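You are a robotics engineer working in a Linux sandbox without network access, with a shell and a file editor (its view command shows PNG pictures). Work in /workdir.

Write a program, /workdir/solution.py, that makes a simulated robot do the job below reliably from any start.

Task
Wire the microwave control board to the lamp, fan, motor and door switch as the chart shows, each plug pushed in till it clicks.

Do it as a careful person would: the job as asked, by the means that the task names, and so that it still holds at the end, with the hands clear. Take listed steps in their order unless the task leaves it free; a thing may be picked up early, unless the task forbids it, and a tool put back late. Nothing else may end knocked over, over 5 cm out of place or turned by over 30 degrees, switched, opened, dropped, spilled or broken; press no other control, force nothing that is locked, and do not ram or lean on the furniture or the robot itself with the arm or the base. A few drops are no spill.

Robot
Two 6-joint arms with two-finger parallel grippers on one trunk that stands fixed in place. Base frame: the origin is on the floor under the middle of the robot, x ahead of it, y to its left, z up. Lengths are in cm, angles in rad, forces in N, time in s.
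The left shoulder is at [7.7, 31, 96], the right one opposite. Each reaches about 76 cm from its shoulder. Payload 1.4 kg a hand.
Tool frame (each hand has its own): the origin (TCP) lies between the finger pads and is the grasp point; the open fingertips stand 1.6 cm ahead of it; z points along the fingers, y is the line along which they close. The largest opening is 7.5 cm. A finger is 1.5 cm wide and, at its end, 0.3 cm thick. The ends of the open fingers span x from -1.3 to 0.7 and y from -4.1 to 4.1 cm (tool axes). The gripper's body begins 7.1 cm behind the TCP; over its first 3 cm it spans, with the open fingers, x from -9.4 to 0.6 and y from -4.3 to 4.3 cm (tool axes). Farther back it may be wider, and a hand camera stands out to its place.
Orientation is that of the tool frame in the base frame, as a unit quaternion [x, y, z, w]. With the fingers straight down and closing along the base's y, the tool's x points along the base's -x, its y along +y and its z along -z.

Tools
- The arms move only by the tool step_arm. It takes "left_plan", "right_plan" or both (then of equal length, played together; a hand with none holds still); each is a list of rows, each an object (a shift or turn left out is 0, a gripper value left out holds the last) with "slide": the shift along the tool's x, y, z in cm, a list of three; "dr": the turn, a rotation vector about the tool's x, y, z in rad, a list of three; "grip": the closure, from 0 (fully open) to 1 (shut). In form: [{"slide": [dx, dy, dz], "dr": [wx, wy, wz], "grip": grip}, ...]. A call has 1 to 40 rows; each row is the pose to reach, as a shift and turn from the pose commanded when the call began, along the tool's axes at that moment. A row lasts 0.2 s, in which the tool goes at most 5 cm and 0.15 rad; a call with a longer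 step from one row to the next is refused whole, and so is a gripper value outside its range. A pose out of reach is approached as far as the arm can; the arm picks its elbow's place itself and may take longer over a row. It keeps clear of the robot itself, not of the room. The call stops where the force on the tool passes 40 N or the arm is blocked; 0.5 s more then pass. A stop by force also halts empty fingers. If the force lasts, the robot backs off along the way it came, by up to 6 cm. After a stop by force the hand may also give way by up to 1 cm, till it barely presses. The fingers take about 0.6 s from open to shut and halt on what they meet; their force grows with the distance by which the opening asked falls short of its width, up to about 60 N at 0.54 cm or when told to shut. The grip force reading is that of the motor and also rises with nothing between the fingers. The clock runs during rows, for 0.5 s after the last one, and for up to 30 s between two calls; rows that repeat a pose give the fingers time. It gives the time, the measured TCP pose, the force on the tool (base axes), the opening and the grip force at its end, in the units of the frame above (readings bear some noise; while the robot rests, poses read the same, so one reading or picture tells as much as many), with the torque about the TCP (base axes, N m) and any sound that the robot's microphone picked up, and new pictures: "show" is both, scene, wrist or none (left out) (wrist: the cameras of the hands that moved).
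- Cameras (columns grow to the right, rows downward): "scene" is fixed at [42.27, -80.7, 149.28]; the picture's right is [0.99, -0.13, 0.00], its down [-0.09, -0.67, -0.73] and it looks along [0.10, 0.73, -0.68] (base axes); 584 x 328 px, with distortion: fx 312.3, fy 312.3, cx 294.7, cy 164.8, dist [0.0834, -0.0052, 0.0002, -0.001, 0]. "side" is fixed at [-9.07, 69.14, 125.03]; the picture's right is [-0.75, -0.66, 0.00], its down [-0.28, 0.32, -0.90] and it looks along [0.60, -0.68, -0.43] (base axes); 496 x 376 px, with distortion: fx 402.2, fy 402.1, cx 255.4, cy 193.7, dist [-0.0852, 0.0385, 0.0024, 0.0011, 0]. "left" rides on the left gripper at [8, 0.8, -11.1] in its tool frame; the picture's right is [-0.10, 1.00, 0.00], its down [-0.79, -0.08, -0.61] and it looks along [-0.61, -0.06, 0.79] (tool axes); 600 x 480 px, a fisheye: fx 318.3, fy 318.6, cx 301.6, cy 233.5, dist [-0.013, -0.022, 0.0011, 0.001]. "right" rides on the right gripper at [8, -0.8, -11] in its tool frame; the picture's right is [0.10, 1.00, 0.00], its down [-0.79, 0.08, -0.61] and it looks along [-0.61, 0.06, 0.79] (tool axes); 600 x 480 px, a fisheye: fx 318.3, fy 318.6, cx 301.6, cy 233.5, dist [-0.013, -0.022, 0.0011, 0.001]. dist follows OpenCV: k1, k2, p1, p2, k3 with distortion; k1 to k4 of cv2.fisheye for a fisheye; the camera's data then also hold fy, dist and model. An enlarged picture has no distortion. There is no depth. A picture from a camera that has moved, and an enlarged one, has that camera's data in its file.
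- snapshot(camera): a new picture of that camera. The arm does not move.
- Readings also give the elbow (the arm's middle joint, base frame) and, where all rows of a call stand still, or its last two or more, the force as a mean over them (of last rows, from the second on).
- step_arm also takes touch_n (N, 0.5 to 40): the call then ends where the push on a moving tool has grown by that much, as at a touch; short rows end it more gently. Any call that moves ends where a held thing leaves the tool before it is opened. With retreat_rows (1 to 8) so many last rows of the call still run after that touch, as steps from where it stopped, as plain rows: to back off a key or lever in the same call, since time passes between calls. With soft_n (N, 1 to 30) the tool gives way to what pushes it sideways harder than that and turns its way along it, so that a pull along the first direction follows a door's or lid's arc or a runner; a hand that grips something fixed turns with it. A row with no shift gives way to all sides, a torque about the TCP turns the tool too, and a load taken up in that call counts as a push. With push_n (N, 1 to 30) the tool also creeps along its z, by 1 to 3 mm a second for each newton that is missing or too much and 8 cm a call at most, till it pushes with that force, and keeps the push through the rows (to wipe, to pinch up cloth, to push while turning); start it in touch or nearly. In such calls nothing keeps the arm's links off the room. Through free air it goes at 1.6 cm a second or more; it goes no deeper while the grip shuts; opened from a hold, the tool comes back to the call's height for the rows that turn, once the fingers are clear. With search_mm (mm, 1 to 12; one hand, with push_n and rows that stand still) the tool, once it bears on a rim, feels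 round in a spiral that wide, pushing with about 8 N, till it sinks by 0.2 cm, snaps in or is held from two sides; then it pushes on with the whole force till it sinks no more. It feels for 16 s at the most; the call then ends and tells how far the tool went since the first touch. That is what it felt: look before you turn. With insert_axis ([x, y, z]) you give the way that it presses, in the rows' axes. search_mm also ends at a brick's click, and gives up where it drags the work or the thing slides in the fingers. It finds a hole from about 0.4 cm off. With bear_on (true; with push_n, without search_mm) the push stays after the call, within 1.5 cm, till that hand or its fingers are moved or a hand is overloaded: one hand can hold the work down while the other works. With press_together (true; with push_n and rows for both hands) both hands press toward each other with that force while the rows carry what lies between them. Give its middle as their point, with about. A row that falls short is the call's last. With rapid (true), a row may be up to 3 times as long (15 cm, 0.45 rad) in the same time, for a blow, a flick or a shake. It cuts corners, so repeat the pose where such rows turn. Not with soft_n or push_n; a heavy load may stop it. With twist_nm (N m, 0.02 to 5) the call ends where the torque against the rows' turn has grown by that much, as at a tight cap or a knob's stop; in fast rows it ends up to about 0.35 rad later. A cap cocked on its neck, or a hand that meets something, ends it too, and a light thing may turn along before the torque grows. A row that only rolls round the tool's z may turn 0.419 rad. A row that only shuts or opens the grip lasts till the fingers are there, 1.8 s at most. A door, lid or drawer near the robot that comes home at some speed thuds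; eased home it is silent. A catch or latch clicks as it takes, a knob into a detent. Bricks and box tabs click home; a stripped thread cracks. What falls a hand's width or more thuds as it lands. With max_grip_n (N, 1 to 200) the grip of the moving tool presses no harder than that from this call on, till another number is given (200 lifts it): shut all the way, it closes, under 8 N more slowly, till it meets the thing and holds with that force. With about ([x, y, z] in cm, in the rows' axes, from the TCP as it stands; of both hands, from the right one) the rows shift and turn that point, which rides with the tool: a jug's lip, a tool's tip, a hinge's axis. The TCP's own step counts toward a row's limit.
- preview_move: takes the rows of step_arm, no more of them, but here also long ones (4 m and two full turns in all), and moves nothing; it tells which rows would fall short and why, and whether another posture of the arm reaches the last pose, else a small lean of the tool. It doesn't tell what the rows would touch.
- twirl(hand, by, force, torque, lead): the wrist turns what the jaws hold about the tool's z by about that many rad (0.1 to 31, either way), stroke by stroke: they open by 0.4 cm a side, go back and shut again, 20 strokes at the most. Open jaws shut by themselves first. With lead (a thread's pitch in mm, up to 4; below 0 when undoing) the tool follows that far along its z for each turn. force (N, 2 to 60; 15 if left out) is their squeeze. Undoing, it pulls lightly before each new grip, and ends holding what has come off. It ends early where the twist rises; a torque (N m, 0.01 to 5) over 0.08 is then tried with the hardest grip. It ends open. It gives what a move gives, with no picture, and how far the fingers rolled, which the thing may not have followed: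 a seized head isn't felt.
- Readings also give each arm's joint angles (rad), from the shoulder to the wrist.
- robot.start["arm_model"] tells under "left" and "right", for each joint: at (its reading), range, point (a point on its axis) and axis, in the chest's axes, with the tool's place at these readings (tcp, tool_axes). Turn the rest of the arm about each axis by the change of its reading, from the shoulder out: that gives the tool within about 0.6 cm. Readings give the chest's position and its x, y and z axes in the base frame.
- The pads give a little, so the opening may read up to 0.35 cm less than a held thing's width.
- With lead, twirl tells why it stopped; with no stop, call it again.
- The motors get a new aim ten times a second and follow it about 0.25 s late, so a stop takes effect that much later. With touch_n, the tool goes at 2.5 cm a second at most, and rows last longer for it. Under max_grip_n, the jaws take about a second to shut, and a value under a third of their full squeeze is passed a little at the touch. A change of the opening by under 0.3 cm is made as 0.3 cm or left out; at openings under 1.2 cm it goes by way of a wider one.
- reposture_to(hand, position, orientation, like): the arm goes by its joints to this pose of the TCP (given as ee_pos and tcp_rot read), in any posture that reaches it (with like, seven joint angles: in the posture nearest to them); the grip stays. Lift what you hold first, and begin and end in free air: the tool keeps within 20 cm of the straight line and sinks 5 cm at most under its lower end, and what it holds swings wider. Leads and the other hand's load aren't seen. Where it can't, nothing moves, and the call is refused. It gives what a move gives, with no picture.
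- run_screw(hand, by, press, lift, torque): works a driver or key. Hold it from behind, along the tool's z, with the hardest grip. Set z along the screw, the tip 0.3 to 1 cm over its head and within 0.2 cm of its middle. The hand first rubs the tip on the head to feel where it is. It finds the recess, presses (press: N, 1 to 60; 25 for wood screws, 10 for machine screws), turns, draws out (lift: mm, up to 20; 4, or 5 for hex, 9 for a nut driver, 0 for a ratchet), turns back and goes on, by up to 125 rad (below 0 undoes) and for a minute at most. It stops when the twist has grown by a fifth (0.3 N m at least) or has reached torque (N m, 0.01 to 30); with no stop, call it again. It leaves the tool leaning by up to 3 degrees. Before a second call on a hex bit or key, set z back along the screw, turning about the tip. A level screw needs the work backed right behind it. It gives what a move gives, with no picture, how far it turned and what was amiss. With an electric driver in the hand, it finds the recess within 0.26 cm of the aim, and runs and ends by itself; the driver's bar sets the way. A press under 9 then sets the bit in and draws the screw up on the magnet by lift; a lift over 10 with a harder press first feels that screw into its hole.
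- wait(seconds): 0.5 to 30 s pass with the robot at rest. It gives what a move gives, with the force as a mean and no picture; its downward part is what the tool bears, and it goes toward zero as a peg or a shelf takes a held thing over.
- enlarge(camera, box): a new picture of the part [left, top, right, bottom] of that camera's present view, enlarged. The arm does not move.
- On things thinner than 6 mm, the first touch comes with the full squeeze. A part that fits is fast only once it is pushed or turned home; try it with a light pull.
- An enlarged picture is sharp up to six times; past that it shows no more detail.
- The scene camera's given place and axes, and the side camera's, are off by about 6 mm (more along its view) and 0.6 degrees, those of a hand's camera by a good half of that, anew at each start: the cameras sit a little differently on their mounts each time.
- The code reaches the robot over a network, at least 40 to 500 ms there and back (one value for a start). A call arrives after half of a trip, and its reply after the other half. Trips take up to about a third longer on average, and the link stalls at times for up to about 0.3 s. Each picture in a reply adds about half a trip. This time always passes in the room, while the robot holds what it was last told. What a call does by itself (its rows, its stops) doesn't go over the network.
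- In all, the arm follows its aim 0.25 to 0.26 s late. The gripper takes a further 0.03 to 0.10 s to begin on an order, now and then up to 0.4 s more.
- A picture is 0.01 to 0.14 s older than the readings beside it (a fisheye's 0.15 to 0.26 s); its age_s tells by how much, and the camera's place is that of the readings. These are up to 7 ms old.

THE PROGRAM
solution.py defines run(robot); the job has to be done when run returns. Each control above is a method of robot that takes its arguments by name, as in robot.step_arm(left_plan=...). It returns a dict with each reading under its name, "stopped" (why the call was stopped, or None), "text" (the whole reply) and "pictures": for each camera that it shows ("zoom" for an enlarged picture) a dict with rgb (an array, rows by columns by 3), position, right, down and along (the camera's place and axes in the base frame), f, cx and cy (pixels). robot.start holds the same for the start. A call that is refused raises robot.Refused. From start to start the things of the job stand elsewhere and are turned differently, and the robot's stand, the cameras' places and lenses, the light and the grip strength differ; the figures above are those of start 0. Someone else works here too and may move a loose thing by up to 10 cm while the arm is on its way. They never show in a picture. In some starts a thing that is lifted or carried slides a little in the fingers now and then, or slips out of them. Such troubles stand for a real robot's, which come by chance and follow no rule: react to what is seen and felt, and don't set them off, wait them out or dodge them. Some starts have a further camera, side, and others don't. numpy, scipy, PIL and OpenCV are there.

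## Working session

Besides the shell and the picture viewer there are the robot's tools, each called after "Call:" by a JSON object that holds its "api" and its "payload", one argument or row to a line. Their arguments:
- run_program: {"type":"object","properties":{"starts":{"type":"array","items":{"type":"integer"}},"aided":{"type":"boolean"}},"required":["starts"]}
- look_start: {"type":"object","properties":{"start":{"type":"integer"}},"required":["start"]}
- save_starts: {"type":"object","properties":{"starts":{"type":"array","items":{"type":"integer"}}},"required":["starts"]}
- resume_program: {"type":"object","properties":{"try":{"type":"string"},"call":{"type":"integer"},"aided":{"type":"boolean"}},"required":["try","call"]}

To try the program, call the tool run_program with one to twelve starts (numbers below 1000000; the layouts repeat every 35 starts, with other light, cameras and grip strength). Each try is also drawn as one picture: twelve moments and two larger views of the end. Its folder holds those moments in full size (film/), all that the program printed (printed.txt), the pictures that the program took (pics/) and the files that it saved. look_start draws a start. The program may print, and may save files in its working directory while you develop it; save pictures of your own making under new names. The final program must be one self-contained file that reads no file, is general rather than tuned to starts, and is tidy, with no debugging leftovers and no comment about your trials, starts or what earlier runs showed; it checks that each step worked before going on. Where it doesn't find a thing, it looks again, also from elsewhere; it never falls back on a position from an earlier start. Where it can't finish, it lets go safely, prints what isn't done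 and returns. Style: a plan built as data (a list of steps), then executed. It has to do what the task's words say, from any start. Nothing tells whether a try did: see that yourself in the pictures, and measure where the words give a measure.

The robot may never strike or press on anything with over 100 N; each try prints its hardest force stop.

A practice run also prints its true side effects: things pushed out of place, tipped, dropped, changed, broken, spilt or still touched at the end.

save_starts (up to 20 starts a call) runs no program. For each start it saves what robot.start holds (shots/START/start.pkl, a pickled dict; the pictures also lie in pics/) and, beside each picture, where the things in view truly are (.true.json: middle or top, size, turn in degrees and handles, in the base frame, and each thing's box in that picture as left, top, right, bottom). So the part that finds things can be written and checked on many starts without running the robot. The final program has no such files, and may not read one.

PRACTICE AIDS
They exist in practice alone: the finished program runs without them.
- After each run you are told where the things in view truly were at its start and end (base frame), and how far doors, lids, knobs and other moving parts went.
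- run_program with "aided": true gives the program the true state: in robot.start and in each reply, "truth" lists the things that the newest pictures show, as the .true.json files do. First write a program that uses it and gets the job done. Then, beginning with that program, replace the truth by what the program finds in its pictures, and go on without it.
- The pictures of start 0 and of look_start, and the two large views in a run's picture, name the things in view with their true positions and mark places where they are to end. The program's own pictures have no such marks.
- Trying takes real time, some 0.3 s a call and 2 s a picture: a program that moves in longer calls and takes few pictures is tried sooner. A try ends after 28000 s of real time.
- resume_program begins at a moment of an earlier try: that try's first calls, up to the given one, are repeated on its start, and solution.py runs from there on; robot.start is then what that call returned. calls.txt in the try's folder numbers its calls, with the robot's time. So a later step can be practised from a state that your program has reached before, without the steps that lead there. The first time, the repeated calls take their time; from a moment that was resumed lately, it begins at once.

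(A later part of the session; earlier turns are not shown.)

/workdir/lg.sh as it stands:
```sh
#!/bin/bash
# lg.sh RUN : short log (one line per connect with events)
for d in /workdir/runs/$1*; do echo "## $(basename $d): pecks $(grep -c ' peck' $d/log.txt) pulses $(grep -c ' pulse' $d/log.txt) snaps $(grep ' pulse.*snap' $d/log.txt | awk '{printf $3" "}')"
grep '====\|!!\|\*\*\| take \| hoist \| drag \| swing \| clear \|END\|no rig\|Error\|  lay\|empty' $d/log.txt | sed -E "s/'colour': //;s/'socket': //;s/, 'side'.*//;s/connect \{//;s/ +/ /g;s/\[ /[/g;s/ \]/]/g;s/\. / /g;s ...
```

```bash
cd /workdir && cat src/a_vision.py
```

```text
"""Wire the microwave control board: plug four two-ended harnesses into the test rig as the chart shows.

Lengths are in cm and angles in rad. A pose is a 4 x 4 matrix. The frames of the rig and of a plug have
x along the way a plug goes in, y to the left and z up.
"""
import re
from itertools import combinations, product

import cv2
import numpy as np
from numpy.linalg import inv, norm
from scipy.sparse.csgraph import dijkstra, minimum_spanning_tree
from scipy.spatial import ConvexHull
from scipy.spatial.distance import cdist
from scipy.spatial.transform import Rotation

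# ---------------------------------------------------------------- geometry


def rot(vector):
    return Rotation.from_rotvec(vector).as_matrix()


def rotvec(R):
    return Rotation.from_matrix(R).as_rotvec()


def pose(R=np.eye(3), p=(0, 0, 0)):
    T = np.eye(4)
    T[:3, :3], T[:3, 3] = R, p
    return T


def shift(x=0.0, y=0.0, z=0.0):
    return pose(p=(x, y, z))


def turn(x=0.0, y=0.0, z=0.0):
    return pose(rot([x, y, z]))


def twist(v):
    return pose(rot(v[3:]), v[:3])


def untwist(T):
    return np.r_[T[:3, 3], rotvec(T[:3, :3])]


def apply(T, points):
    return np.asarray(points) @ T[:3, :3].T + T[:3, 3]


def unit(v):
    return v / np.maximum(norm(v, axis=-1, keepdims=True), 1e-12)


def heading(T):
    return np.arctan2(T[1, 0], T[0, 0])


def level(x, y, z, yaw=0.0):
    return pose(rot([0, 0, yaw]), (x, y, z))


def upright(T):
    return level(*T[:3, 3], heading(T))


def apart(A, B):
    return norm(A[:3, 3] - B[:3, 3])


def gap(points, others):
    """The least distance between two sets of points."""
    return cdist(np.reshape(points, (-1, 3)), np.reshape(others, (-1, 3))).min(initial=99)


def blend(A, B, t):
    """The pose at the share t of the straight way from A to B."""
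    return pose(rot(rotvec(B[:3, :3] @ A[:3, :3].T) * t) @ A[:3, :3], A[:3, 3] + (B[:3, 3] - A[:3, 3]) * t)


# ---------------------------------------------------------------- pictures

# Paints as (lightness, hue in degrees, chroma) against the grey table, in log-opponent colour.
PAINTS = dict(table=(0, 0, 0), white=(0.25, 0, 0), label=(0.08, 0, 0), black=(-0.65, 0, 0), wood=(0, 68, 0.42),
              pcb=(-0.2, 172, 0.5), relay=(-0.1, -118, 0.5), yellow=(0, 84, 1.0), blue=(-0.18, -118, 0.64),
              red=(-0.3, 34, 0.88), green=(-0.24, 153, 0.44))
OPPONENT = np.array([[0.2, 0.2, 0.2], [0.71, -0.71, 0], [0.41, 0.41, -0.82]], np.float32)


def paint_tone(name):
    light, hue, chroma = PAINTS[name]
    return np.array([light, chroma * np.cos(np.radians(hue)), chroma * np.sin(np.radians(hue))])


class View:
    """A picture with its lens. Its tone is given against the grey of the table."""

    def __init__(self, picture, grey=None):
        self.rgb = picture["rgb"]
        axes = np.array([picture["right"], picture["down"], picture["along"]]).T
        self.given = pose(Rotation.from_matrix(axes).as_matrix(), picture["position"])
        self.f = np.array([picture["f"], picture.get("fy", picture["f"])])
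        self.c = np.array([picture["cx"], picture["cy"]])
        self.lens = [*picture["dist"][::-1], 1] if picture.get("model") == "fisheye" else None
        self.scale = max(1.0, self.f[0] / 640)
        tone = np.log(cv2.GaussianBlur(self.rgb.astype(np.float32), (0, 0), 0.7) + 12) @ OPPONENT.T
        self.size = np.array(tone.shape[1::-1])
        if grey is None:
            v, u = 5 * np.array(np.nonzero(((tone[..., 0] > 2.5) & (norm(tone[..., 1:], axis=2) < 0.25))[::5, ::5]))
            x, y, _ = on_plane(self.given, self.ray(np.c_[u, v]), TABLE).T
            bench = (np.abs(x - 50) < 18) & (np.abs(y) < 62)
            grey = np.median(tone[v, u][bench | (bench.sum() < 100)], axis=0)
        self.grey, self.tone = grey, tone - grey

    def project(self, X):
        if self.lens is None:
            return X[..., :2] / np.maximum(X[..., 2:], 1e-3) * self.f + self.c
        r = np.maximum(np.hypot(X[..., 0], X[..., 1]), 1e-9)
        a = np.minimum(np.arctan2(r, X[..., 2]), 1.4)
        return X[..., :2] * (a * np.polyval(self.lens, a * a) / r)[..., None] * self.f + self.c

    def ray(self, uv):
        m = (np.asarray(uv, float) - self.c) / self.f
        if self.lens is not None:
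            r = a = np.maximum(norm(m, axis=-1, keepdims=True), 1e-9)
            for _ in range(5):
                a = np.minimum(r / np.polyval(self.lens, a * a), 1.4)
            m = m * np.tan(a) / r
        return unit(np.concatenate([m, np.ones_like(m[..., :1])], axis=-1))

    def shows(self, uv, margin=3):
        inside = ((uv > margin) & (uv < self.size - 1 - margin)).all(axis=-1)
        return inside if self.lens is None else inside & (norm(uv - self.c, axis=-1) < 0.99 * self.f[0] - margin)

    def mask(self, paint, share=0.5):
        """The pixels that have a paint's hue and that share of its chroma."""
        _, hue, chroma = PAINTS[paint]
        a, b = self.tone[..., 1], self.tone[..., 2]
        off = (np.degrees(np.arctan2(b, a)) - hue + 180) % 360 - 180
        return ((np.abs(off) < (10 if paint == "yellow" else 16)) & (np.hypot(a, b) > share * chroma)).astype(np.uint8)


def sample(image, uv):
    uv = uv.astype(np.float32)
    return cv2.remap(image, uv[..., 0], uv[..., 1], cv2.INTER_LINEAR, borderMode=cv2.BORDER_REPLICATE)


def block(xs, ys, zs, radius=0.0):
    """The corners of a box, with its edges rounded by the radius."""
    arc = np.radians([0, 30, 60, 90]) if radius else [0.0]
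    ball = radius * np.array([(np.cos(a) * np.cos(b), np.sin(a) * np.cos(b), np.sin(b)) for a in arc for b in arc])
    middle, half = np.mean([xs, ys, zs], axis=1), np.ptp([xs, ys, zs], axis=1) / 2 - radius
    return np.concatenate([middle + (half + ball) * (x, y, z) for x in (-1, 1) for y in (-1, 1) for z in (-1, 1)])


def rod(*rings):
    """The corners of a twelve-sided rod along x, from rings (x, radius)."""
    return np.array([(x, r * np.cos(a), r * np.sin(a)) for x, r in rings for a in np.arange(12) * np.pi / 6])


def both(half):
    return -half, half


class Model:
    """A thing made of convex parts (paint, corners). A part with no paint only hides."""

    def __init__(self, parts, spacing):
        self.tones = np.array([paint_tone(p) if p else [np.nan] * 3 for p, _ in parts] + [paint_tone("table")])
        planes, edges = [], []
        for paint, corners in parts:
            hull = ConvexHull(corners)
            planes.append(np.unique(hull.equations.round(6), axis=0))
            for i, neighbours in enumerate(hull.neighbors if paint else ()):
                for j in neighbours[neighbours > i]:
                    a, b = corners[np.intersect1d(hull.simplices[i], hull.simplices[j])]
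                    if norm(a - b) > 0.14 and norm(hull.equations[i] - hull.equations[j]) > 1e-3:
                        count = int(np.clip(norm(a - b) / spacing, 2 + (norm(a - b) > 0.5), 17 / spacing))
                        for t in (np.arange(count) + 0.8) / (count + 0.6):
                            edges.append([*(a + t * (b - a)), *unit(b - a), *hull.equations[i], *hull.equations[j]])
        self.planes, self.first = np.concatenate(planes), np.cumsum([0] + [len(p) for p in planes[:-1]])
        self.points, self.along, self.face_a, self.face_b = np.split(np.array(edges), [3, 6, 10], axis=1)

    def cast(self, eye, rays):
        """The part that each ray meets first (-1 for none), and how far off."""
        rate = rays @ self.planes[:, :3].T + 1e-12
        t = -(self.planes @ [*eye, 1]) / rate
        near = np.maximum.reduceat(np.where(rate < 0, t, -1e6), self.first, axis=1)
        far = np.minimum.reduceat(np.where(rate > 0, t, 1e6), self.first, axis=1)
        t = np.where((near <= far) & (near > 0), near, 1e6)
        return np.where(t.min(axis=1) < 1e6, t.argmin(axis=1), -1), t.min(axis=1)

    def distance(self, points):
        """How far points lie outside the thing, at least."""
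        return np.maximum.reduceat(points @ self.planes[:, :3].T + self.planes[:, 3], self.first, axis=1).min(axis=1)

    def covers(self, T, X):
        """Which points in the camera's frame lie behind the thing, with the thing at T."""
        back = inv(T)
        return self.cast(back[:3, 3], unit(X @ back[:3, :3].T))[1] < norm(X, axis=1)

    def outline(self, T, hidden=None, view=None):
        """The edge points seen with the model at T in the camera: places, directions across, steps in tone."""
        eye = inv(T)[:, 3]
        rim = (self.face_a @ eye > 0) != (self.face_b @ eye > 0)
        if view is not None:
            rim &= view.shows(view.project(apply(T, self.points)))
        points, rays = self.points[rim], self.points[rim] - eye[:3]
        across = unit(np.cross(self.along[rim], rays))
        (a, ta), (b, tb) = (self.cast(eye[:3], unit(rays + s * across)) for s in (0.001, -0.001))
        step = np.nan_to_num(self.tones[a] - self.tones[b])
        seen = (np.minimum(ta, tb) > norm(rays, axis=1) - 0.03) & (norm(step, axis=1) > 0.12)
        if hidden is not None:
            seen &= ~hidden(apply(T, points))
        return points[seen], across[seen], step[seen]


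def find_edges(view, T, points, across, step, reach):
    """Look across each outline point for its step in tone. Gives the pixels, the normals and which were found."""
    uv = view.project(apply(T, points))
    t = unit(view.project(apply(T, points + 0.01 * np.cross(across, unit(points - inv(T)[:3, 3])))) - uv)
    n = np.c_[-t[:, 1], t[:, 0]]
    n *= np.sign(((view.project(apply(T, points + 0.01 * across)) - uv) * n).sum(axis=1))[:, None]
    gap = int(round(6 * np.sqrt(view.scale)))
    way = np.arange(-int(2 * reach) - gap, int(2 * reach) + gap + 1) / 2
    line = uv[:, None] + n[:, None] * way[:, None]
    profile = sum(sample(view.tone, line + (k * view.scale * t)[:, None]) for k in (-1, 0, 1)) / 3
    profile = (profile * (step / (step ** 2).sum(axis=1)[:, None])[:, None]).sum(axis=2)
    rise, way = profile[:, gap:] - profile[:, :-gap], (way[gap:] + way[:-gap]) / 2
    mid = rise[:, 1:-1]
    merit = np.minimum(mid, 0.6) * (1 - 0.5 * (way[1:-1] / (reach + gap / 4)) ** 2)
    merit = np.where((mid >= rise[:, 2:]) & (mid > rise[:, :-2]), merit, 0)
    j, rows = merit.argmax(axis=1) + 1, np.arange(len(uv))
    a, b, c = rise[rows, j - 1], rise[rows, j], rise[rows, j + 1]
    offset = way[j] + np.clip(0.25 * (a - c) / np.minimum(a - 2 * b + c, -1e-6), -0.5, 0.5)
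    return uv + n * offset[:, None], n, merit.max(axis=1) > 0.15


def fit(pairs, T, spread, hidden=None, prior=None, reaches=(7, 4, 3, 2)):
    """Refine a thing's pose T in the camera by its edges, from pairs of model and view. It is held near the prior
    by the spread of each of its six freedoms. Gives the pose and the share of the outline that is borne out."""
    prior, stiffness = T if prior is None else prior, 1 / np.square(spread)
    for reach in reaches:
        matches, total = [], 0
        for model, view in pairs:
            points, across, step = model.outline(T, hidden, view)
            if len(points):
                uv, n, found = find_edges(view, T, points, across, step, reach * view.scale)
                matches.append((view, points[found], uv[found], n[found]))
                total += len(points)
        if total < 20:
            return T, 0.0

        def misses(T):
            return np.concatenate([((v.project(apply(T, P)) - uv) * n).sum(axis=1) / v.scale for v, P, uv, n in matches])

        for width in (0.5, 0.5, 0.3, 0.3):
            r = misses(T)
            J = np.array([misses(T @ twist(d)) - r for d in np.eye(6) * 1e-4]).T / 1e-4
            w = 4 / (1 + (r / (width * reach)) ** 2) ** 2
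            T = T @ twist(-np.linalg.solve(J.T @ (J * w[:, None]) + np.diag(stiffness),
                                           J.T @ (w * r) + stiffness * untwist(inv(prior) @ T)))
    return T, (np.abs(misses(T)) < 1).sum() / total


def best_pose(model, view, poses, sway, hidden=None, blur=2.5):
    """Of the poses, each with the camera swayed by up to that angle, the one whose outline lies best on edges."""
    image = cv2.GaussianBlur(view.tone, (0, 0), blur)
    slopes = [cv2.Sobel(image, cv2.CV_32F, dx, 1 - dx, scale=blur / 3.2) for dx in (1, 0)]
    count = int(sway * view.f[0] / (1.3 * blur))
    angles = np.arange(-count, count + 1) * 1.3 * blur / view.f[0]
    sways = Rotation.from_rotvec([(x, y, 0) for x in angles for y in angles]).as_matrix()
    ranked = []
    for T in poses:
        outline = model.outline(T, hidden)
        keep = np.flatnonzero(view.shows(view.project(apply(T, outline[0])), -10))
        if len(keep) < 20:
            ranked.append((0.0, T))
            continue
        points, across, step = (a[keep[::1 + len(keep) // 300]] for a in outline)
        X = apply(T, points)
        n = unit(view.project(apply(T, points + 0.01 * across)) - view.project(X))
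        uv = view.project(np.einsum("kij,nj->kni", sways, X))
        step = step / (step ** 2).sum(axis=1)[:, None]
        rise = sum((sample(slopes[k], uv) * step).sum(axis=2) * n[:, k] for k in (0, 1))
        merit = (np.clip(rise, -0.3, 0.6) * view.shows(uv)).mean(axis=1)
        ranked.append((merit.max(), pose(sways[merit.argmax()]) @ T))
    return [T for _, T in sorted(ranked, key=lambda item: -item[0])]


# ---------------------------------------------------------------- the things

TABLE = 74.0                                       # height of the bench
FACE, HOLE = -5.72, 3.56                           # the sockets' fronts and the height of their holes, in the rig
END = 23.5                                         # half the rig's length
SOCKETS = (20.5, 13.0, 5.7, 1.9, -1.9, -5.7, -13.0, -20.5)   # from left to right, as on the chart
SHOULDER, TIP = 0.8, 1.6                           # where a plug's body and its nose end, from its middle
LEAD = 37.0                                        # length of a harness between the middles of its plugs
COLOURS = ("yellow", "blue", "green", "red")


def rig_model(spacing):
    boxes = [("wood", both(5.74), both(END), (0.2, 2.0)), ("pcb", (-5.6, 4.0), both(8.47), (2.46, 2.62)),
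             ("relay", (0.75, 3.47), (3.48, 6.78), (2.62, 5.0)),
             (None, (-1.5, 5.7), (9.5, 16.5), (2, 7.2)), (None, (0, 4), (18.8, 22.4), (2, 7.2)),
             (None, (-0.5, 5), (-15.6, -10.4), (2, 4)), (None, (0, 4), (-22, -19), (2, 3.6)),
             (None, (0.5, 4.2), (-6.8, 2.5), (2.6, 4.3))]
    for y in SOCKETS:
        boxes += [("white", (FACE, FACE + 1.7), (y - 1.19, y + 1.19), (2.62 if abs(y) < 8 else 2.0, 4.58)),
                  ("black", (FACE - 0.001, FACE), (y - 0.565, y + 0.565), (HOLE - 0.36, HOLE + 0.36)),
                  ("label", (-5.741, -5.74), (y - 1.695, y + 1.695), (0.53, 1.7))]
    return Model([(paint, block(*ranges)) for paint, *ranges in boxes], spacing)


def plug_model(colour):
    return Model([(colour, block((-1.6, SHOULDER), both(0.745), both(0.655), 0.11)),
                  ("white", block((SHOULDER - 0.01, TIP - 0.03), both(0.505), both(0.302))),
                  ("black", rod((-1.59, 0.339), (-2.3, 0.339), (-2.35, 0.29))),
                  (None, rod((-2.34, 0.23), (-3.8, 0.3))),
                  *((colour, block((x - 0.046, x + 0.046), both(0.78), both(0.66))) for x in (-1.25, -0.95, -0.65))], 0.07)


RIG, RIG_CLOSE = rig_model(0.35), rig_model(0.1)
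PLUGS = {colour: plug_model(colour) for colour in COLOURS}
PLUG_HULL = Model([("black", block((-1.7, SHOULDER + 0.05), both(0.83), both(0.72))),
                   ("black", block((-4, TIP), both(0.55), both(0.35)))], 1.0)


def on_plane(camera, rays, z):
    """Where rays of a camera meet the level plane at height z."""
    d = rays @ camera[:3, :3].T
    return camera[:3, 3] + d * ((z - camera[2, 3]) / np.minimum(d[..., 2:], -1e-3))


def thick_spots(view, camera, colour, z):
    """The places at height z where a patch of that colour is as thick as a plug, the thickest first."""
    mask = cv2.morphologyEx(view.mask(colour), cv2.MORPH_CLOSE, np.ones((3, 3), np.uint8))
    depth = cv2.GaussianBlur(cv2.distanceTransform(np.pad(mask, 1), cv2.DIST_L2, 5)[1:-1, 1:-1], (0, 0), view.scale)
    v, u = np.nonzero((depth >= cv2.dilate(depth, np.ones((5, 5), np.uint8))) & (depth > 1.5))
    rays = view.ray(np.c_[u, v])
    places = on_plane(camera, rays, z)
    radii = depth[v, u] * norm(places - camera[:3, 3], axis=1) / view.f[0]
    if view.lens is None:
        radii *= rays[:, 2] ** 1.5
    spots = []
    for i in np.argsort(-radii):
        if 0.42 < radii[i] < 1.35 and all(norm(places[i] - p) > 1.5 for p in spots):
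            spots.append(places[i])
    return spots


def thinned(points, cell):
    """The mean of the points in each cell of a grid."""
    group = np.unique(np.round(points / cell), axis=0, return_inverse=True)[1].ravel()
    return np.array([np.bincount(group, points[:, k]) for k in range(3)]).T / np.bincount(group)[:, None]


def trace(points, starts, bridge=4.0):
    """How far along a lead each of its points lies from the nearest start; inf where a gap wider than the bridge
    cuts it off from them."""
    if not len(points) or not len(starts):
        return np.full(len(points), np.inf)
    spans = cdist(points, points)
    linked = (spans < 1) | (minimum_spanning_tree(spans).toarray() > 0) & (spans < bridge)
    return dijkstra(spans * linked, directed=False, indices=cdist(starts, points).argmin(axis=1), min_only=True)


def passes_under(points, others):
    """How often a lead is cut off from view by another."""
    tree = minimum_spanning_tree(cdist(points, points)).tocoo()
    return sum(0.33 < length < 1.2 and gap((points[i] + points[j]) / 2, others) < 0.2
               for i, j, length in zip(tree.row, tree.col, tree.data))


def thin_stretches(places):
    """From the places of a lead's pixels, level poses along its straight stretches, about a centimetre apart."""
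    places, stretches = thinned(places, 0.08), []
    for seed in thinned(places, 1.0):
        near = places[norm(places - seed, axis=1) < 1.5]
        if len(near) > 12:
            sizes, axes = np.linalg.eigh(np.cov(near.T))
            if sizes[2] > 0.65 ** 2 and sizes[1] < 0.27 ** 2:
                stretches.append(level(*near.mean(axis=0), np.arctan2(axes[1, 2], axes[0, 2])))
    return stretches


def plug_marks(view, T, colour):
    """How well a plug at T in the camera has its colour on the body, a pale nose and a dark boot (0 to 1)."""
    model, eye = PLUGS[colour], inv(T)[:3, 3]
    grid = np.stack(np.meshgrid(np.arange(-2.15, 1.6, 0.1), (-0.2, 0, 0.2), (-0.15, 0.15)), axis=-1).reshape(-1, 3)
    box, _ = model.cast(eye, unit(grid - eye))
    uv = view.project(apply(T, grid))[None]
    tone, painted = sample(view.tone, uv)[0], sample(view.mask(colour), uv)[0] > 0
    body = (box == 0) | (box > 3)
    if body.sum() < 4:
        return 0.0
    light = np.median(tone[body, 0]) - PAINTS[colour][0]
    pale = (norm(tone[:, 1:], axis=1) < 0.6 * PAINTS[colour][2]) & (tone[:, 0] > light - 0.1)
    parts = [painted[body], pale[box == 1], (tone[:, 0] < light - 0.3)[box == 2]]
    return np.mean([part.mean() for part in parts if len(part) > 3])


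def plug_skin(view, T):
    """The fine pattern on the back of a plug at T in the camera, as a unit vector."""
    grid = np.stack(np.meshgrid(-1.6, np.arange(-0.6, 0.61, 0.025), np.arange(-0.3, 1.3, 0.025)), axis=-1)[:, 0]
    light = sample(view.tone, view.project(apply(T, grid)))[..., 0]
    return unit((cv2.GaussianBlur(light, (0, 0), 1) - cv2.GaussianBlur(light, (0, 0), 4)).ravel())


def find_plug(view, camera, colour, spot, hidden=None, yaws=np.arange(0, 6.28, 0.2618)):
    """Fit a plug that lies near a spot: flat, on its side or tilted by its lead. Gives its pose in the camera and
    the fit's merit."""
    model, best = PLUGS[colour], (None, 0.0)
    blur = 0.09 * view.f[0] / norm(spot - camera[:3, 3])
    for tilts in ([(0, 0), (90, 0)], [(45, 0), (-45, 0), (0, 28), (90, 28), (0, -24), (90, -24)]):
        for roll, slope in np.radians(tilts):
            poses = [inv(camera) @ level(*spot, yaw) @ turn(y=slope) @ shift(0.4) @ turn(x=roll) for yaw in yaws]
            for T in best_pose(model, view, poses, 0.6 / norm(spot - camera[:3, 3]), hidden, max(blur, 1.2))[:3]:
                T, merit = fit([(model, view)], T, (1, 1, 1, 0.07, 0.07, 0.2), hidden, reaches=(6, 4, 3, 2, 2))
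                merit *= min(1.0, 0.15 + plug_marks(view, T, colour))
                if merit > best[1]:
                    best = (T, merit)
        if best[1] > 0.9:
            break
    return best


def find_rig(view, camera, hidden):
    """Search a wide picture for the rig by its green board. Gives its pose in the camera and the fit's merit."""
    mask = cv2.morphologyEx(view.mask("pcb"), cv2.MORPH_CLOSE, np.ones((5, 5), np.uint8))
    count, labels, stats, _ = cv2.connectedComponentsWithStats(cv2.morphologyEx(mask, cv2.MORPH_OPEN, np.ones((5, 5), np.uint8)))
    best = (None, 0.0)
    for label in 1 + np.argsort(-stats[1:, cv2.CC_STAT_AREA])[:2]:
        v, u = np.nonzero(labels == label)
        x, y, _ = np.median(on_plane(camera, view.ray(np.c_[u, v]), TABLE + 2.6), axis=0)
        poses = [inv(camera) @ level(x, y, TABLE + dz, yaw) @ shift(1) for yaw in np.arange(-0.6, 0.61, 0.04) for dz in (-1, 1)]
        for T in best_pose(RIG, view, poses, 0.12, hidden, 3.0)[:3]:
            found = fit([(RIG, view)], T, (3, 3, 3, 0.2, 0.2, 0.2), hidden, reaches=(9, 7, 5, 4, 3, 2))
            best = max(best, found, key=lambda item: item[1])
        if best[1] > 0.55:
            break
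    return best


def behind_gripper(mount, width):
    """A test for the points in a hand camera's frame that its own gripper hides."""
    eye = mount[:3, 3]

    def hidden(X):
        d = apply(mount, X) - eye
        d = np.where(np.abs(d) < 1e-6, 1e-6, d)
        t = (0.65 - eye[0]) / d[:, 0]
        out, z = np.abs(eye[1] + t * d[:, 1]) - width / 2, eye[2] + t * d[:, 2]
        hit = (t > 0) & (t < 1.1) & ((z < -3.3) & (out < 3.6) | (z < 1.8) & (out > -0.1) & (out < 1.1 - 0.4 * z))
        for side in (-1, 1):
            t = (side * (width / 2 - 0.1) - eye[1]) / d[:, 1]
            x, z = eye[0] + t * d[:, 0], eye[2] + t * d[:, 2]
            hit |= (t > 0) & (t < 1) & (z < 1.8) & (x < 0.8) & (x > z - 2.1)
        return hit

    return hidden
```

Call:
{"api": "run_program", "payload": {
  "starts": [175,176,177,179,180,182,183,184,186,187,190,192]
}}

```text
start 175: the program ran to its end; ended at 549 s after 448 calls; force stops 0; side effects: none; picture: runs/037_start175/film.png
truly, at the start (base frame, cm): yellow harness lead middle [43.0, 30.6, 74.2]; yellow harness plug middle [53.7, 29.7, 74.6], turned -108.0 degrees; yellow harness plug middle [52.2, 25.2, 74.6], turned -108.0 degrees; blue harness lead middle [48.6, 43.8, 74.2]; blue harness plug middle [59.3, 43.0, 74.6], turned -108.0 degrees; blue harness plug middle [57.8, 38.4, 74.6], turned -108.0 degrees; red harness lead middle [58.8, -46.8, 74.2]; red harness plug middle [67.5, -40.5, 74.6], turned -67.0 degrees; red harness plug middle [69.4, -44.9, 74.6], turned -67.0 degrees; green harness lead middle [46.0, -31.3, 74.2]; green harness plug middle [56.8, -30.5, 74.6], turned -99.0 degrees; green harness plug middle [56.0, -35.3, 74.6], turned -99.0 degrees
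truly, at the end (base frame, cm): yellow harness lead middle [39.3, 9.4, 76.2]; yellow harness plug middle [45.7, -0.6, 77.6], turned -99.0 degrees; yellow harness plug middle [48.2, 17.7, 77.6], turned -97.0 degrees; blue harness lead middle [37.3, 5.4, 76.4]; blue harness plug middle [45.2, -4.4, 77.6], turned -99.0 degrees; blue harness plug middle [47.2, 10.3, 77.6], turned -98.0 degrees; red harness lead middle [36.0, -6.2, 76.4]; red harness plug middle [43.6, -15.4, 77.6], turned -98.0 degrees; red harness plug middle [46.2, 3.1, 77.6], turned -98.0 degrees; green harness lead middle [35.6, -13.6, 76.0]; green harness plug middle [42.6, -22.8, 77.6], turned -99.0 degrees; green harness plug middle [44.6, -8.2, 77.6], turned -98.0 degrees
in 8 calls 448 troubles 0

start 176: the program ran to its end; ended at 692 s after 456 calls; force stops 0; side effects: none; picture: runs/037_start176/film.png
truly, at the start (base frame, cm): yellow harness lead middle [55.6, 23.2, 74.2]; yellow harness plug middle [66.4, 23.0, 74.6], turned -104.0 degrees; yellow harness plug middle [65.2, 18.3, 74.6], turned -104.0 degrees; blue harness lead middle [52.6, 37.8, 74.2]; blue harness plug middle [62.3, 33.2, 74.6], turned -128.0 degrees; blue harness plug middle [59.3, 29.4, 74.6], turned -128.0 degrees; red harness lead middle [44.6, -52.0, 74.2]; red harness plug middle [51.8, -44.0, 74.6], turned -55.0 degrees; red harness plug middle [54.6, -47.9, 74.6], turned -55.0 degrees; green harness lead middle [51.7, -35.2, 74.2]; green harness plug middle [62.5, -35.5, 74.6], turned -105.0 degrees; green harness plug middle [61.3, -40.2, 74.6], turned -105.0 degrees; test rig middle [55.3, -8.6, 77.6], turned -99.0 degrees
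truly, at the end (base frame, cm): yellow harness lead middle [43.1, 4.6, 76.2]; yellow harness plug middle [49.2, -5.6, 77.6], turned -101.0 degrees; yellow harness plug middle [52.2, 12.7, 77.6], turned -98.0 degrees; blue harness lead middle [41.0, 0.7, 76.5]; blue harness plug middle [48.6, -9.3, 77.6], turned -104.0 degrees; blue harness plug middle [51.0, 5.3, 77.6], turned -99.0 degrees; red harness lead middle [40.3, -9.9, 76.5]; red harness plug middle [46.8, -20.3, 77.6], turned -100.0 degrees; red harness plug middle [49.8, -1.9, 77.6], turned -98.0 degrees; green harness lead middle [38.3, -19.2, 75.9]; green harness plug middle [45.6, -27.7, 77.6], turned -100.0 degrees; green harness plug middle [48.0, -13.1, 77.6], turned -99.0 degrees
in 8 calls 456 troubles 0

start 177: the program ran to its end; ended at 513 s after 396 calls; force stops 0; side effects: none; picture: runs/037_start177/film.png
truly, at the start (base frame, cm): yellow harness lead middle [41.7, 29.4, 74.2]; yellow harness plug middle [52.2, 31.6, 74.6], turned -91.0 degrees; yellow harness plug middle [52.1, 26.8, 74.6], turned -91.0 degrees; blue harness lead middle [49.2, 40.8, 74.2]; blue harness plug middle [59.5, 37.9, 74.6], turned -119.0 degrees; blue harness plug middle [57.2, 33.7, 74.6], turned -119.0 degrees; red harness lead middle [47.9, -51.0, 74.2]; red harness plug middle [55.2, -43.1, 74.6], turned -56.0 degrees; red harness plug middle [57.9, -47.1, 74.6], turned -56.0 degrees; green harness lead middle [54.5, -32.5, 74.2]; green harness plug middle [64.6, -28.8, 74.6], turned -83.0 degrees; green harness plug middle [65.2, -33.6, 74.6], turned -83.0 degrees; test rig middle [55.7, -1.5, 77.6], turned -92.0 degrees
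truly, at the end (base frame, cm): yellow harness lead middle [42.0, 10.0, 76.2]; yellow harness plug middle [49.4, 0.6, 77.6], turned -93.0 degrees; yellow harness plug middle [50.0, 19.1, 77.6], turned -91.0 degrees; blue harness lead middle [40.3, 5.5, 76.5]; blue harness plug middle [49.2, -3.2, 77.6], turned -93.0 degrees; blue harness plug middle [49.7, 11.6, 77.6], turned -90.0 degrees; red harness lead middle [40.8, -4.9, 76.6]; red harness plug middle [48.8, -14.3, 77.6], turned -93.0 degrees; red harness plug middle [49.5, 4.3, 77.6], turned -91.0 degrees; green harness lead middle [40.4, -14.1, 75.8]; green harness plug middle [48.6, -21.8, 77.6], turned -92.0 degrees; green harness plug middle [49.1, -7.1, 77.6], turned -92.0 degrees
in 8 calls 396 troubles 0

start 179: the program ran to its end; ended at 850 s after 589 calls; force stops 0; side effects: none; picture: runs/037_start179/film.png
truly, at the start (base frame, cm): yellow harness lead middle [62.8, 18.6, 74.2]; yellow harness plug middle [71.9, 24.4, 74.6], turned -71.0 degrees; yellow harness plug middle [73.5, 19.8, 74.6], turned -71.0 degrees; blue harness lead middle [54.1, 32.2, 74.2]; blue harness plug middle [64.9, 32.7, 74.6], turned -101.0 degrees; blue harness plug middle [64.0, 27.9, 74.6], turned -101.0 degrees; red harness lead middle [53.5, -49.9, 74.2]; red harness plug middle [62.5, -44.1, 74.6], turned -70.0 degrees; red harness plug middle [64.2, -48.7, 74.6], turned -70.0 degrees; green harness lead middle [53.9, -38.0, 74.2]; green harness plug middle [62.4, -31.4, 74.6], turned -65.0 degrees; green harness plug middle [64.5, -35.7, 74.6], turned -65.0 degrees
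truly, at the end (base frame, cm): yellow harness lead middle [35.7, 4.2, 76.6]; yellow harness plug middle [46.2, -2.4, 77.6], turned -75.0 degrees; yellow harness plug middle [41.0, 15.4, 77.6], turned -72.0 degrees; blue harness lead middle [37.2, -1.1, 76.1]; blue harness plug middle [47.3, -6.0, 77.6], turned -75.0 degrees; blue harness plug middle [43.1, 8.3, 77.6], turned -73.0 degrees; red harness lead middle [39.8, -10.2, 76.6]; red harness plug middle [50.4, -16.7, 77.6], turned -74.0 degrees; red harness plug middle [45.1, 1.3, 77.6], turned -74.0 degrees; green harness lead middle [42.3, -19.1, 75.8]; green harness plug middle [52.5, -23.8, 77.6], turned -75.0 degrees; green harness plug middle [48.4, -9.7, 77.6], turned -73.0 degrees
in 8 calls 589 troubles 3

start 180: the program ran to its end; ended at 677 s after 493 calls; force stops 0; side effects: none; picture: runs/037_start180/film.png
truly, at the start (base frame, cm): yellow harness lead middle [45.0, 40.9, 74.2]; yellow harness plug middle [55.8, 40.7, 74.6], turned -104.0 degrees; yellow harness plug middle [54.6, 36.0, 74.6], turned -104.0 degrees; blue harness lead middle [65.1, 42.9, 74.2]; blue harness plug middle [75.1, 47.1, 74.6], turned -80.0 degrees; blue harness plug middle [75.9, 42.3, 74.6], turned -80.0 degrees; red harness lead middle [61.4, -31.6, 74.2]; red harness plug middle [72.0, -33.5, 74.6], turned -113.0 degrees; red harness plug middle [70.1, -37.9, 74.6], turned -113.0 degrees; green harness lead middle [50.3, -18.8, 74.2]; green harness plug middle [61.1, -19.7, 74.6], turned -108.0 degrees; green harness plug middle [59.6, -24.3, 74.6], turned -108.0 degrees
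truly, at the end (base frame, cm): yellow harness lead middle [44.1, 19.3, 76.5]; yellow harness plug middle [52.0, 10.4, 77.6], turned -89.0 degrees; yellow harness plug middle [51.6, 29.0, 77.6], turned -88.0 degrees; blue harness lead middle [42.6, 14.5, 76.6]; blue harness plug middle [52.1, 6.7, 77.6], turned -89.0 degrees; blue harness plug middle [51.7, 21.6, 77.6], turned -89.0 degrees; red harness lead middle [43.9, 4.6, 76.5]; red harness plug middle [52.3, -4.4, 77.6], turned -90.0 degrees; red harness plug middle [51.9, 14.2, 77.6], turned -89.0 degrees; green harness lead middle [43.9, -4.8, 75.9]; green harness plug middle [52.5, -11.9, 77.6], turned -90.0 degrees; green harness plug middle [52.1, 2.8, 77.6], turned -88.0 degrees
in 8 calls 493 troubles 1

start 182: the program ran to its end; ended at 738 s after 599 calls; force stops 0; side effects: none; picture: runs/037_start182/film.png
truly, at the start (base frame, cm): yellow harness lead middle [58.2, 18.9, 74.2]; yellow harness plug middle [67.4, 24.5, 74.6], turned -72.0 degrees; yellow harness plug middle [68.9, 19.9, 74.6], turned -72.0 degrees; blue harness lead middle [58.8, 40.8, 74.2]; blue harness plug middle [67.7, 46.9, 74.6], turned -68.0 degrees; blue harness plug middle [69.5, 42.5, 74.6], turned -68.0 degrees; red harness lead middle [60.5, -40.1, 74.2]; red harness plug middle [71.0, -37.9, 74.6], turned -91.0 degrees; red harness plug middle [70.9, -42.7, 74.6], turned -91.0 degrees; green harness lead middle [45.7, -32.3, 74.2]; green harness plug middle [55.1, -27.0, 74.6], turned -73.0 degrees; green harness plug middle [56.5, -31.6, 74.6], turned -73.0 degrees; test rig middle [51.6, 3.4, 77.7], turned -85.0 degrees
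truly, at the end (base frame, cm): yellow harness lead middle [36.3, 12.9, 76.3]; yellow harness plug middle [44.8, 4.6, 77.6], turned -85.0 degrees; yellow harness plug middle [43.0, 23.1, 77.6], turned -84.0 degrees; blue harness lead middle [35.2, 8.3, 76.5]; blue harness plug middle [45.1, 0.8, 77.6], turned -85.0 degrees; blue harness plug middle [43.7, 15.7, 77.6], turned -84.0 degrees; red harness lead middle [37.3, -1.8, 76.3]; red harness plug middle [46.2, -10.2, 77.6], turned -86.0 degrees; red harness plug middle [44.4, 8.4, 77.6], turned -84.0 degrees; green harness lead middle [37.7, -11.1, 75.8]; green harness plug middle [46.9, -17.7, 77.6], turned -86.0 degrees; green harness plug middle [45.5, -3.0, 77.6], turned -83.0 degrees
in 8 calls 599 troubles 1

start 183: the program ran to its end; ended at 646 s after 404 calls; force stops 0; side effects: none; picture: runs/037_start183/film.png
truly, at the start (base frame, cm): yellow harness lead middle [38.7, 30.0, 74.2]; yellow harness plug middle [48.8, 33.7, 74.6], turned -83.0 degrees; yellow harness plug middle [49.4, 28.9, 74.6], turned -83.0 degrees; blue harness lead middle [49.1, 46.8, 74.2]; blue harness plug middle [59.5, 44.4, 74.6], turned -116.0 degrees; blue harness plug middle [57.4, 40.0, 74.6], turned -116.0 degrees; red harness lead middle [44.7, -42.7, 74.2]; red harness plug middle [52.9, -35.7, 74.6], turned -63.0 degrees; red harness plug middle [55.1, -40.0, 74.6], turned -63.0 degrees; green harness lead middle [52.1, -31.9, 74.2]; green harness plug middle [62.1, -29.1, 74.6], turned -80.0 degrees; green harness plug middle [63.0, -33.9, 74.6], turned -80.0 degrees; test rig middle [50.8, 0.6, 77.6], turned -88.0 degrees; wiring chart middle [71.2, -2.5, 87.3], turned -91.0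 degrees
truly, at the end (base frame, cm): yellow harness lead middle [36.4, 11.2, 76.3]; yellow harness plug middle [44.3, 2.3, 77.6], turned -89.0 degrees; yellow harness plug middle [43.7, 20.9, 77.6], turned -87.0 degrees; blue harness lead middle [35.0, 6.6, 76.5]; blue harness plug middle [44.4, -1.5, 77.6], turned -88.0 degrees; blue harness plug middle [43.9, 13.4, 77.6], turned -88.0 degrees; red harness lead middle [35.8, -5.0, 76.2]; red harness plug middle [44.8, -12.6, 77.6], turned -88.0 degrees; red harness plug middle [44.2, 6.1, 77.6], turned -86.0 degrees; green harness lead middle [36.6, -12.4, 76.1]; green harness plug middle [45.0, -20.0, 77.6], turned -90.0 degrees; green harness plug middle [44.5, -5.3, 77.6], turned -87.0 degrees
in 8 calls 404 troubles 0

start 184: the program ran to its end; ended at 578 s after 416 calls; force stops 0; side effects: none; picture: runs/037_start184/film.png
truly, at the start (base frame, cm): yellow harness lead middle [40.5, 20.6, 74.2]; yellow harness plug middle [50.5, 24.6, 74.6], turned -81.0 degrees; yellow harness plug middle [51.2, 19.8, 74.6], turned -81.0 degrees; blue harness lead middle [41.3, 32.9, 74.2]; blue harness plug middle [51.1, 37.3, 74.6], turned -79.0 degrees; blue harness plug middle [52.1, 32.6, 74.6], turned -79.0 degrees; red harness lead middle [42.6, -46.4, 74.2]; red harness plug middle [53.0, -49.2, 74.6], turned -118.0 degrees; red harness plug middle [50.8, -53.5, 74.6], turned -118.0 degrees; green harness lead middle [49.2, -40.8, 74.2]; green harness plug middle [60.0, -40.3, 74.6], turned -100.0 degrees; green harness plug middle [59.1, -45.0, 74.6], turned -100.0 degrees; test rig middle [51.8, -8.0, 77.6], turned -99.0 degrees
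truly, at the end (base frame, cm): yellow harness lead middle [39.4, 5.1, 76.2]; yellow harness plug middle [45.6, -5.1, 77.6], turned -99.0 degrees; yellow harness plug middle [48.4, 13.3, 77.6], turned -98.0 degrees; blue harness lead middle [37.3, 0.9, 76.4]; blue harness plug middle [45.0, -8.9, 77.6], turned -99.0 degrees; blue harness plug middle [47.2, 5.8, 77.6], turned -98.0 degrees; red harness lead middle [35.8, -10.6, 76.3]; red harness plug middle [43.4, -19.9, 77.6], turned -99.0 degrees; red harness plug middle [46.2, -1.4, 77.6], turned -98.0 degrees; green harness lead middle [35.4, -18.1, 76.0]; green harness plug middle [42.3, -27.3, 77.6], turned -100.0 degrees; green harness plug middle [44.4, -12.7, 77.6], turned -97.0 degrees
in 8 calls 416 troubles 0

start 186: the program ran to its end; ended at 733 s after 425 calls; force stops 0; side effects: none; picture: runs/037_start186/film.png
truly, at the start (base frame, cm): yellow harness lead middle [46.3, 32.1, 74.2]; yellow harness plug middle [56.6, 35.1, 74.6], turned -87.0 degrees; yellow harness plug middle [56.9, 30.3, 74.6], turned -87.0 degrees; blue harness lead middle [63.6, 41.8, 74.2]; blue harness plug middle [73.8, 45.3, 74.6], turned -84.0 degrees; blue harness plug middle [74.3, 40.5, 74.6], turned -84.0 degrees; red harness lead middle [54.4, -38.2, 74.2]; red harness plug middle [65.0, -36.8, 74.6], turned -96.0 degrees; red harness plug middle [64.6, -41.6, 74.6], turned -96.0 degrees; green harness lead middle [42.4, -24.5, 74.2]; green harness plug middle [53.0, -26.3, 74.6], turned -112.0 degrees; green harness plug middle [51.2, -30.8, 74.6], turned -113.0 degrees
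truly, at the end (base frame, cm): yellow harness lead middle [42.0, 14.2, 76.4]; yellow harness plug middle [49.5, 22.2, 77.6], turned -98.0 degrees; yellow harness plug middle [46.6, 3.9, 77.6], turned -100.0 degrees; blue harness lead middle [38.8, 8.7, 76.0]; blue harness plug middle [46.1, 0.1, 77.6], turned -99.0 degrees; blue harness plug middle [48.4, 14.8, 77.6], turned -99.0 degrees; red harness lead middle [37.6, -0.7, 76.4]; red harness plug middle [44.4, -10.8, 77.6], turned -100.0 degrees; red harness plug middle [47.2, 7.6, 77.6], turned -98.0 degrees; green harness lead middle [36.0, -9.7, 75.9]; green harness plug middle [43.2, -18.3, 77.6], turned -100.0 degrees; green harness plug middle [45.5, -3.7, 77.6], turned -98.0 degrees
in 8 calls 425 troubles 0

start 187: the program ran to its end; ended at 555 s after 415 calls; force stops 0; side effects: none; picture: runs/037_start187/film.png
truly, at the start (base frame, cm): yellow harness lead middle [44.1, 32.2, 74.2]; yellow harness plug middle [51.8, 39.7, 74.6], turned -59.0 degrees; yellow harness plug middle [54.3, 35.6, 74.6], turned -59.0 degrees; blue harness lead middle [36.2, 43.2, 74.2]; blue harness plug middle [46.4, 46.7, 74.6], turned -84.0 degrees; blue harness plug middle [46.8, 41.9, 74.6], turned -84.0 degrees; red harness lead middle [40.1, -36.4, 74.2]; red harness plug middle [49.1, -30.5, 74.6], turned -70.0 degrees; red harness plug middle [50.8, -35.0, 74.6], turned -70.0 degrees; green harness lead middle [44.1, -20.9, 74.2]; green harness plug middle [54.8, -21.6, 74.6], turned -106.0 degrees; green harness plug middle [53.5, -26.2, 74.6], turned -106.0 degrees; test rig middle [53.4, 5.5, 77.6], turned -86.0 degrees
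truly, at the end (base frame, cm): yellow harness lead middle [38.7, 15.7, 76.4]; yellow harness plug middle [46.8, 7.0, 77.6], turned -87.0 degrees; yellow harness plug middle [45.7, 25.5, 77.6], turned -86.0 degrees; blue harness lead middle [37.4, 11.1, 76.5]; blue harness plug middle [47.1, 3.2, 77.6], turned -86.0 degrees; blue harness plug middle [46.2, 18.0, 77.6], turned -86.0 degrees; red harness lead middle [39.3, 0.9, 76.2]; red harness plug middle [47.7, -7.9, 77.6], turned -89.0 degrees; red harness plug middle [46.6, 10.7, 77.6], turned -84.0 degrees; green harness lead middle [39.4, -8.6, 75.8]; green harness plug middle [48.2, -15.4, 77.6], turned -87.0 degrees; green harness plug middle [47.3, -0.7, 77.6], turned -86.0 degrees
in 8 calls 415 troubles 0

start 190: the program ran to its end; ended at 1215 s after 756 calls; force stops 0; side effects: none; picture: runs/037_start190/film.png
truly, at the start (base frame, cm): yellow harness lead middle [39.8, 36.7, 74.2]; yellow harness plug middle [50.1, 39.9, 74.7], turned -86.0 degrees; yellow harness plug middle [50.5, 35.1, 74.6], turned -86.0 degrees; blue harness lead middle [51.1, 41.8, 74.3]; blue harness plug middle [59.8, 41.6, 74.6], turned -75.0 degrees; blue harness plug middle [61.0, 37.0, 74.6], turned -75.0 degrees; red harness lead middle [45.6, -32.5, 74.4]; red harness plug middle [56.0, -29.7, 74.6], turned -85.0 degrees; red harness plug middle [56.2, -34.6, 74.6], turned -89.0 degrees; green harness lead middle [41.4, -27.0, 74.4]; green harness plug middle [49.8, -20.0, 74.6], turned -64.0 degrees; green harness plug middle [51.5, -24.5, 74.6], turned -64.0 degrees
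truly, at the end (base frame, cm): yellow harness lead middle [43.1, 19.8, 76.4]; yellow harness plug middle [51.1, 27.8, 77.6], turned 85.0 degrees; yellow harness plug middle [49.6, 9.3, 77.6], turned 85.0 degrees; blue harness lead middle [41.7, 13.5, 76.0]; blue harness plug middle [49.2, 5.5, 77.6], turned -95.0 degrees; blue harness plug middle [50.5, 20.3, 77.6], turned -94.0 degrees; red harness lead middle [41.2, 2.6, 75.7]; red harness plug middle [48.3, -5.5, 77.6], turned -97.0 degrees; red harness plug middle [49.9, 13.1, 77.6], turned -94.0 degrees; green harness lead middle [40.7, -5.3, 76.1]; green harness plug middle [47.7, -13.0, 77.6], turned -96.0 degrees; green harness plug middle [48.9, 1.7, 77.6], turned -95.0 degrees
in 8 calls 756 troubles 3

start 192: the program ran to its end; ended at 682 s after 494 calls; force stops 0; side effects: none; picture: runs/037_start192/film.png
truly, at the start (base frame, cm): yellow harness lead middle [44.6, 32.3, 74.2]; yellow harness plug middle [51.5, 40.5, 74.6], turned -53.0 degrees; yellow harness plug middle [54.4, 36.7, 74.6], turned -53.0 degrees; blue harness lead middle [52.9, 55.3, 74.2]; blue harness plug middle [63.5, 53.6, 74.6], turned -112.0 degrees; blue harness plug middle [61.7, 49.2, 74.6], turned -112.0 degrees; red harness lead middle [59.9, -34.3, 74.2]; red harness plug middle [70.2, -30.9, 74.6], turned -85.0 degrees; red harness plug middle [70.6, -35.7, 74.6], turned -85.0 degrees; green harness lead middle [62.3, -22.1, 74.2]; green harness plug middle [73.0, -20.9, 74.6], turned -96.0 degrees; green harness plug middle [72.5, -25.7, 74.6], turned -96.0 degrees
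truly, at the end (base frame, cm): yellow harness lead middle [38.3, 19.6, 76.5]; yellow harness plug middle [45.8, 9.8, 77.6], turned -94.0 degrees; yellow harness plug middle [47.1, 28.3, 77.6], turned -94.0 degrees; blue harness lead middle [37.4, 14.3, 76.2]; blue harness plug middle [45.5, 6.0, 77.6], turned -98.0 degrees; blue harness plug middle [46.6, 20.8, 77.6], turned -93.0 degrees; red harness lead middle [37.1, 4.7, 76.4]; red harness plug middle [44.7, -5.1, 77.6], turned -95.0 degrees; red harness plug middle [46.1, 13.6, 77.6], turned -94.0 degrees; green harness lead middle [36.3, -4.6, 75.8]; green harness plug middle [44.2, -12.6, 77.6], turned -95.0 degrees; green harness plug middle [45.2, 2.1, 77.6], turned -93.0 degrees
in 8 calls 494 troubles 0
```

```bash
cd /workdir && for s in 179 180 182 190; do ./lg.sh 037_start$s | cut -c1-1200; done
```

```text
## 037_start179: pecks 9 pulses 13 snaps 28 25 28 25 28 25 25 31 
 | 22 swing [12.95 29.16] 0.44 2.38 [0.41 -2.12 3.97] | 38 clear [42 58 39.3] [34 58 28.5] 72 0.0 | 38 hoist yellow [54.14 16.02 82.2] [-0 -8.6 -0] 10 | 65 swing [29.04 12.55] 0.44 2.38 [0.22 -1.31 4.26] | 86 clear [37.49 27.96 59.1] [34 26 64.9] 20 0.0 | 86 hoist blue [48.22 34.53 36] [-0 -8.6 -0] 4
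 144 blue, 4 | 147 insert left(47,32,43;0,0) (0.44, False) | 160 !! blue harness: the plug has slid in the fingers | 161 lay [36 22 33.7] 0.0 | 176 insert left(36,22,50;-0,25) (0.44, False) | 208 clear [36.53 57.1 48.1] [34 54 51.5] 32 0.0 | 208 hoist yellow [36.67 58.35 34.6] [-0 -8.6 -0] 4 | 222 ** step_arm stopped in row 4 (left hand): the held thing left the tool; the commanded pose is now the mea | 223 !! yellow harness: the left arm stopped in row 4 (left hand): the held thing left the tool; the commanded | 229 clear [36.39 55.2 87] [34 52 90.2] 31 0.0 | 229 hoist yellow [36.76 56 74] [-0 -8.6 -0] 4 | 243 clear [34.93 45.89 -42.2] [34 42 -35.7] 30 0.0 | 243 hoist yellow [36.16 51.1 -68.1] [-0 -8.6 -0] 4
 304 yellow, 3 | 307 insert left(42,42,52;1,0) (0.44, False) | 325 !! yellow harness: the plug has slid in the fingers | 326 lay [44 38 12.8] 0.0 | 340 insert left(44,37,46;1,0) (0.44, False)
 423 green, 5 | 426 insert right(64,-35,15;1,1) (0.52, False) | 464 clear [37.12 -44.5 -79.5] [34 -42 -86.6] 27 0.0 | 464 hoist red [47.17 -52.84 -50.9] [-0 -8.6 -0] 4
 588 yellow, 0 | 589 END 850 cpu 48 19:34:33
## 037_start180: pecks 9 pulses 14 snaps 31 25 28 28 25 28 25 25 

 65 green, 5 | 68 insert right(59,-24,2;-1,1) (0.52, False) | 116 clear [37.89 -24.95 47.5] [34 -24 49.6] 24 0.0 | 116 hoist red [56.02 -29.16 39.2] [-0 -8.6 -0] 4
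 177 red, 2 | 180 move right(50,-32,-60;-0,-0) (0.44, False) | 188 lay [40 -12 -0.8] 0.0 | 202 move right(39,-12,-2;15,3) (0.44, False) | 223 lay [36 -12 -21.3] 0.0 | 232 insert left(35,-12,-22;20,5) (0.6, False) | 237 !! red harness: the plug isnt where it was | 244 insert left(37,-12,-24;15,-4) (0.52, False)
 341 yellow, 3 | 344 insert left(56,40,-6;-1,0) (0.44, False) | 379 clear [44 39.95 -37.9] [40 40 -38.9] 20 0.0 | 379 hoist blue [59.26 39.75 -34.1] [-0 -29.8 -0] 4
 492 green, 7 | 493 END 677 cpu 32 19:31:46
## 037_start182: pecks 9 pulses 22 snaps 28 25 28 25 25 31 25 28 
 | 22 swing [4.26 20.93] 0.44 2.37 [-0.32 -0.04 1.6] | 31 ** step_arm stopped in row 4 (left hand): the held thing left the tool; the commanded pose is now the meas | 36 !! None harness: the load doesnt follow | 40 clear [42.6 38.9 36.4] [34 44 27.5] 52 0.0 | 40 hoist yellow [52 18.08 72.2] [-0 -8.6 -0] 10 | 66 swing [18.37 4.32] 0.44 2.37 [0.3 0.81 3.86]
 135 green, 5 | 138 insert right(57,-32,1;-1,1) (0.44, False) | 195 clear [37.53 -31.88 -96.5] [34 -30 -100.4] 25 0.0 | 195 hoist red [53.87 -41.01 -81.1] [-0 -8.6 -0] 4
 422 yellow, 3 | 425 insert left(49,37,4;-0,1) (0.44, False) | 468 clear [37.91 34.83 -62.1] [34 34 -62.3] 21 0.0 | 468 hoist blue [52.72 37.94 -61] [-0 -8.6 -0] 4
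 598 green, 7 | 599 END 738 cpu 31 19:33:12
## 037_start190: pecks 8 pulses 12 snaps 25 28 25 28 25 28 25 28 
 | 5 no rig 0.0 0.26 | 10 clear [42.38 -33.33 -30] [40 -42 -25] 29 0.0 | 10 hoist red [39.16 -33.82 -50.2] [-0 -8.6 -0] 10 | 25 clear [39.52 -30.34 57.4] [34 -22 48] 36 0.0 | 25 hoist green [39.09 -33.98 94.9] [-0 -8.6 -0] 10 | 40 clear [38.57 -35.1 -24.4] [34 -44 -17.7] 31 0.0 | 40 hoist red [37.85 -32.05 -50.9] [-0 -8.6 -0] 10 | 55 clear [34.8 -27.82 -105.7] [34 -26 -106.5] 50 0.0 | 55 hoist green [33.87 -28.06 -102.6] [-0 -8.6 -0] 10 | 78 clear [35.25 29.92 57.1] [34 20 68.2] 94 0.0 | 78 hoist yellow [35.16 38.34 12.4] [-0 -8.6 -0] 10
 139 green, 5 | 142 insert right(45,-30,29;-0,-0) (0.44, False) | 168 !! green harness: the hand doesnt get down to the plug | 174 lift right(46,-30,26;1,-0) (0.44, False) | 201 !! green harness: the fingers didnt close on the plug | 209 insert right(48,-31,20;-2,-1) (0.44, False) | 238 !! green harness: the hand doesnt get down to the plug | 244 lift right(48,-31,20;-3,-0) (0.44, False) | 271 lay [50 -28 -2.1] 0.0 | 284 insert right(50,-27,-2;-1,0) (0.44, False)
 321 red, 6 | 324 lift right(43,-23,-52;-90,8) (0.44, False) | 351 lay [44 -24 -2.3] 62.0 | 366 lift right(42,-25,-62;90,0) (0.44, False) | 374 lay [40 -24 18.2] -62.0 | 384 insert right(45,-22,-67;1,17) (0.44, False)
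 413 red, 2 | 416 move right(39,-24,19;89,1) (0.44, False) | 432 lay [38 -18 -22.4] 62.0 | 442 move right(39,-20,-128;-0,25) (0.44, True) | 456 lay [36 -18 -76.7] 0.0 | 470 move right(36,-18,-109;-1,14) (0.44, True) | 481 lay [36 -14 -48.2] 0.0 | 495 insert left(35,-14,-78;-2,20) (0.68, False)
 586 yellow, 3 | 589 drag None(50,30,-4;-0,0) None | 589 drag left [41.59 30.27 11.5] [-0 -8.6 -0] to [33.52 36.91 -6.1] | 606 insert left(40,36,22;0,1) (0.44, False)
 755 green, 7 | 756 END 1214 cpu 57 19:39:29
```

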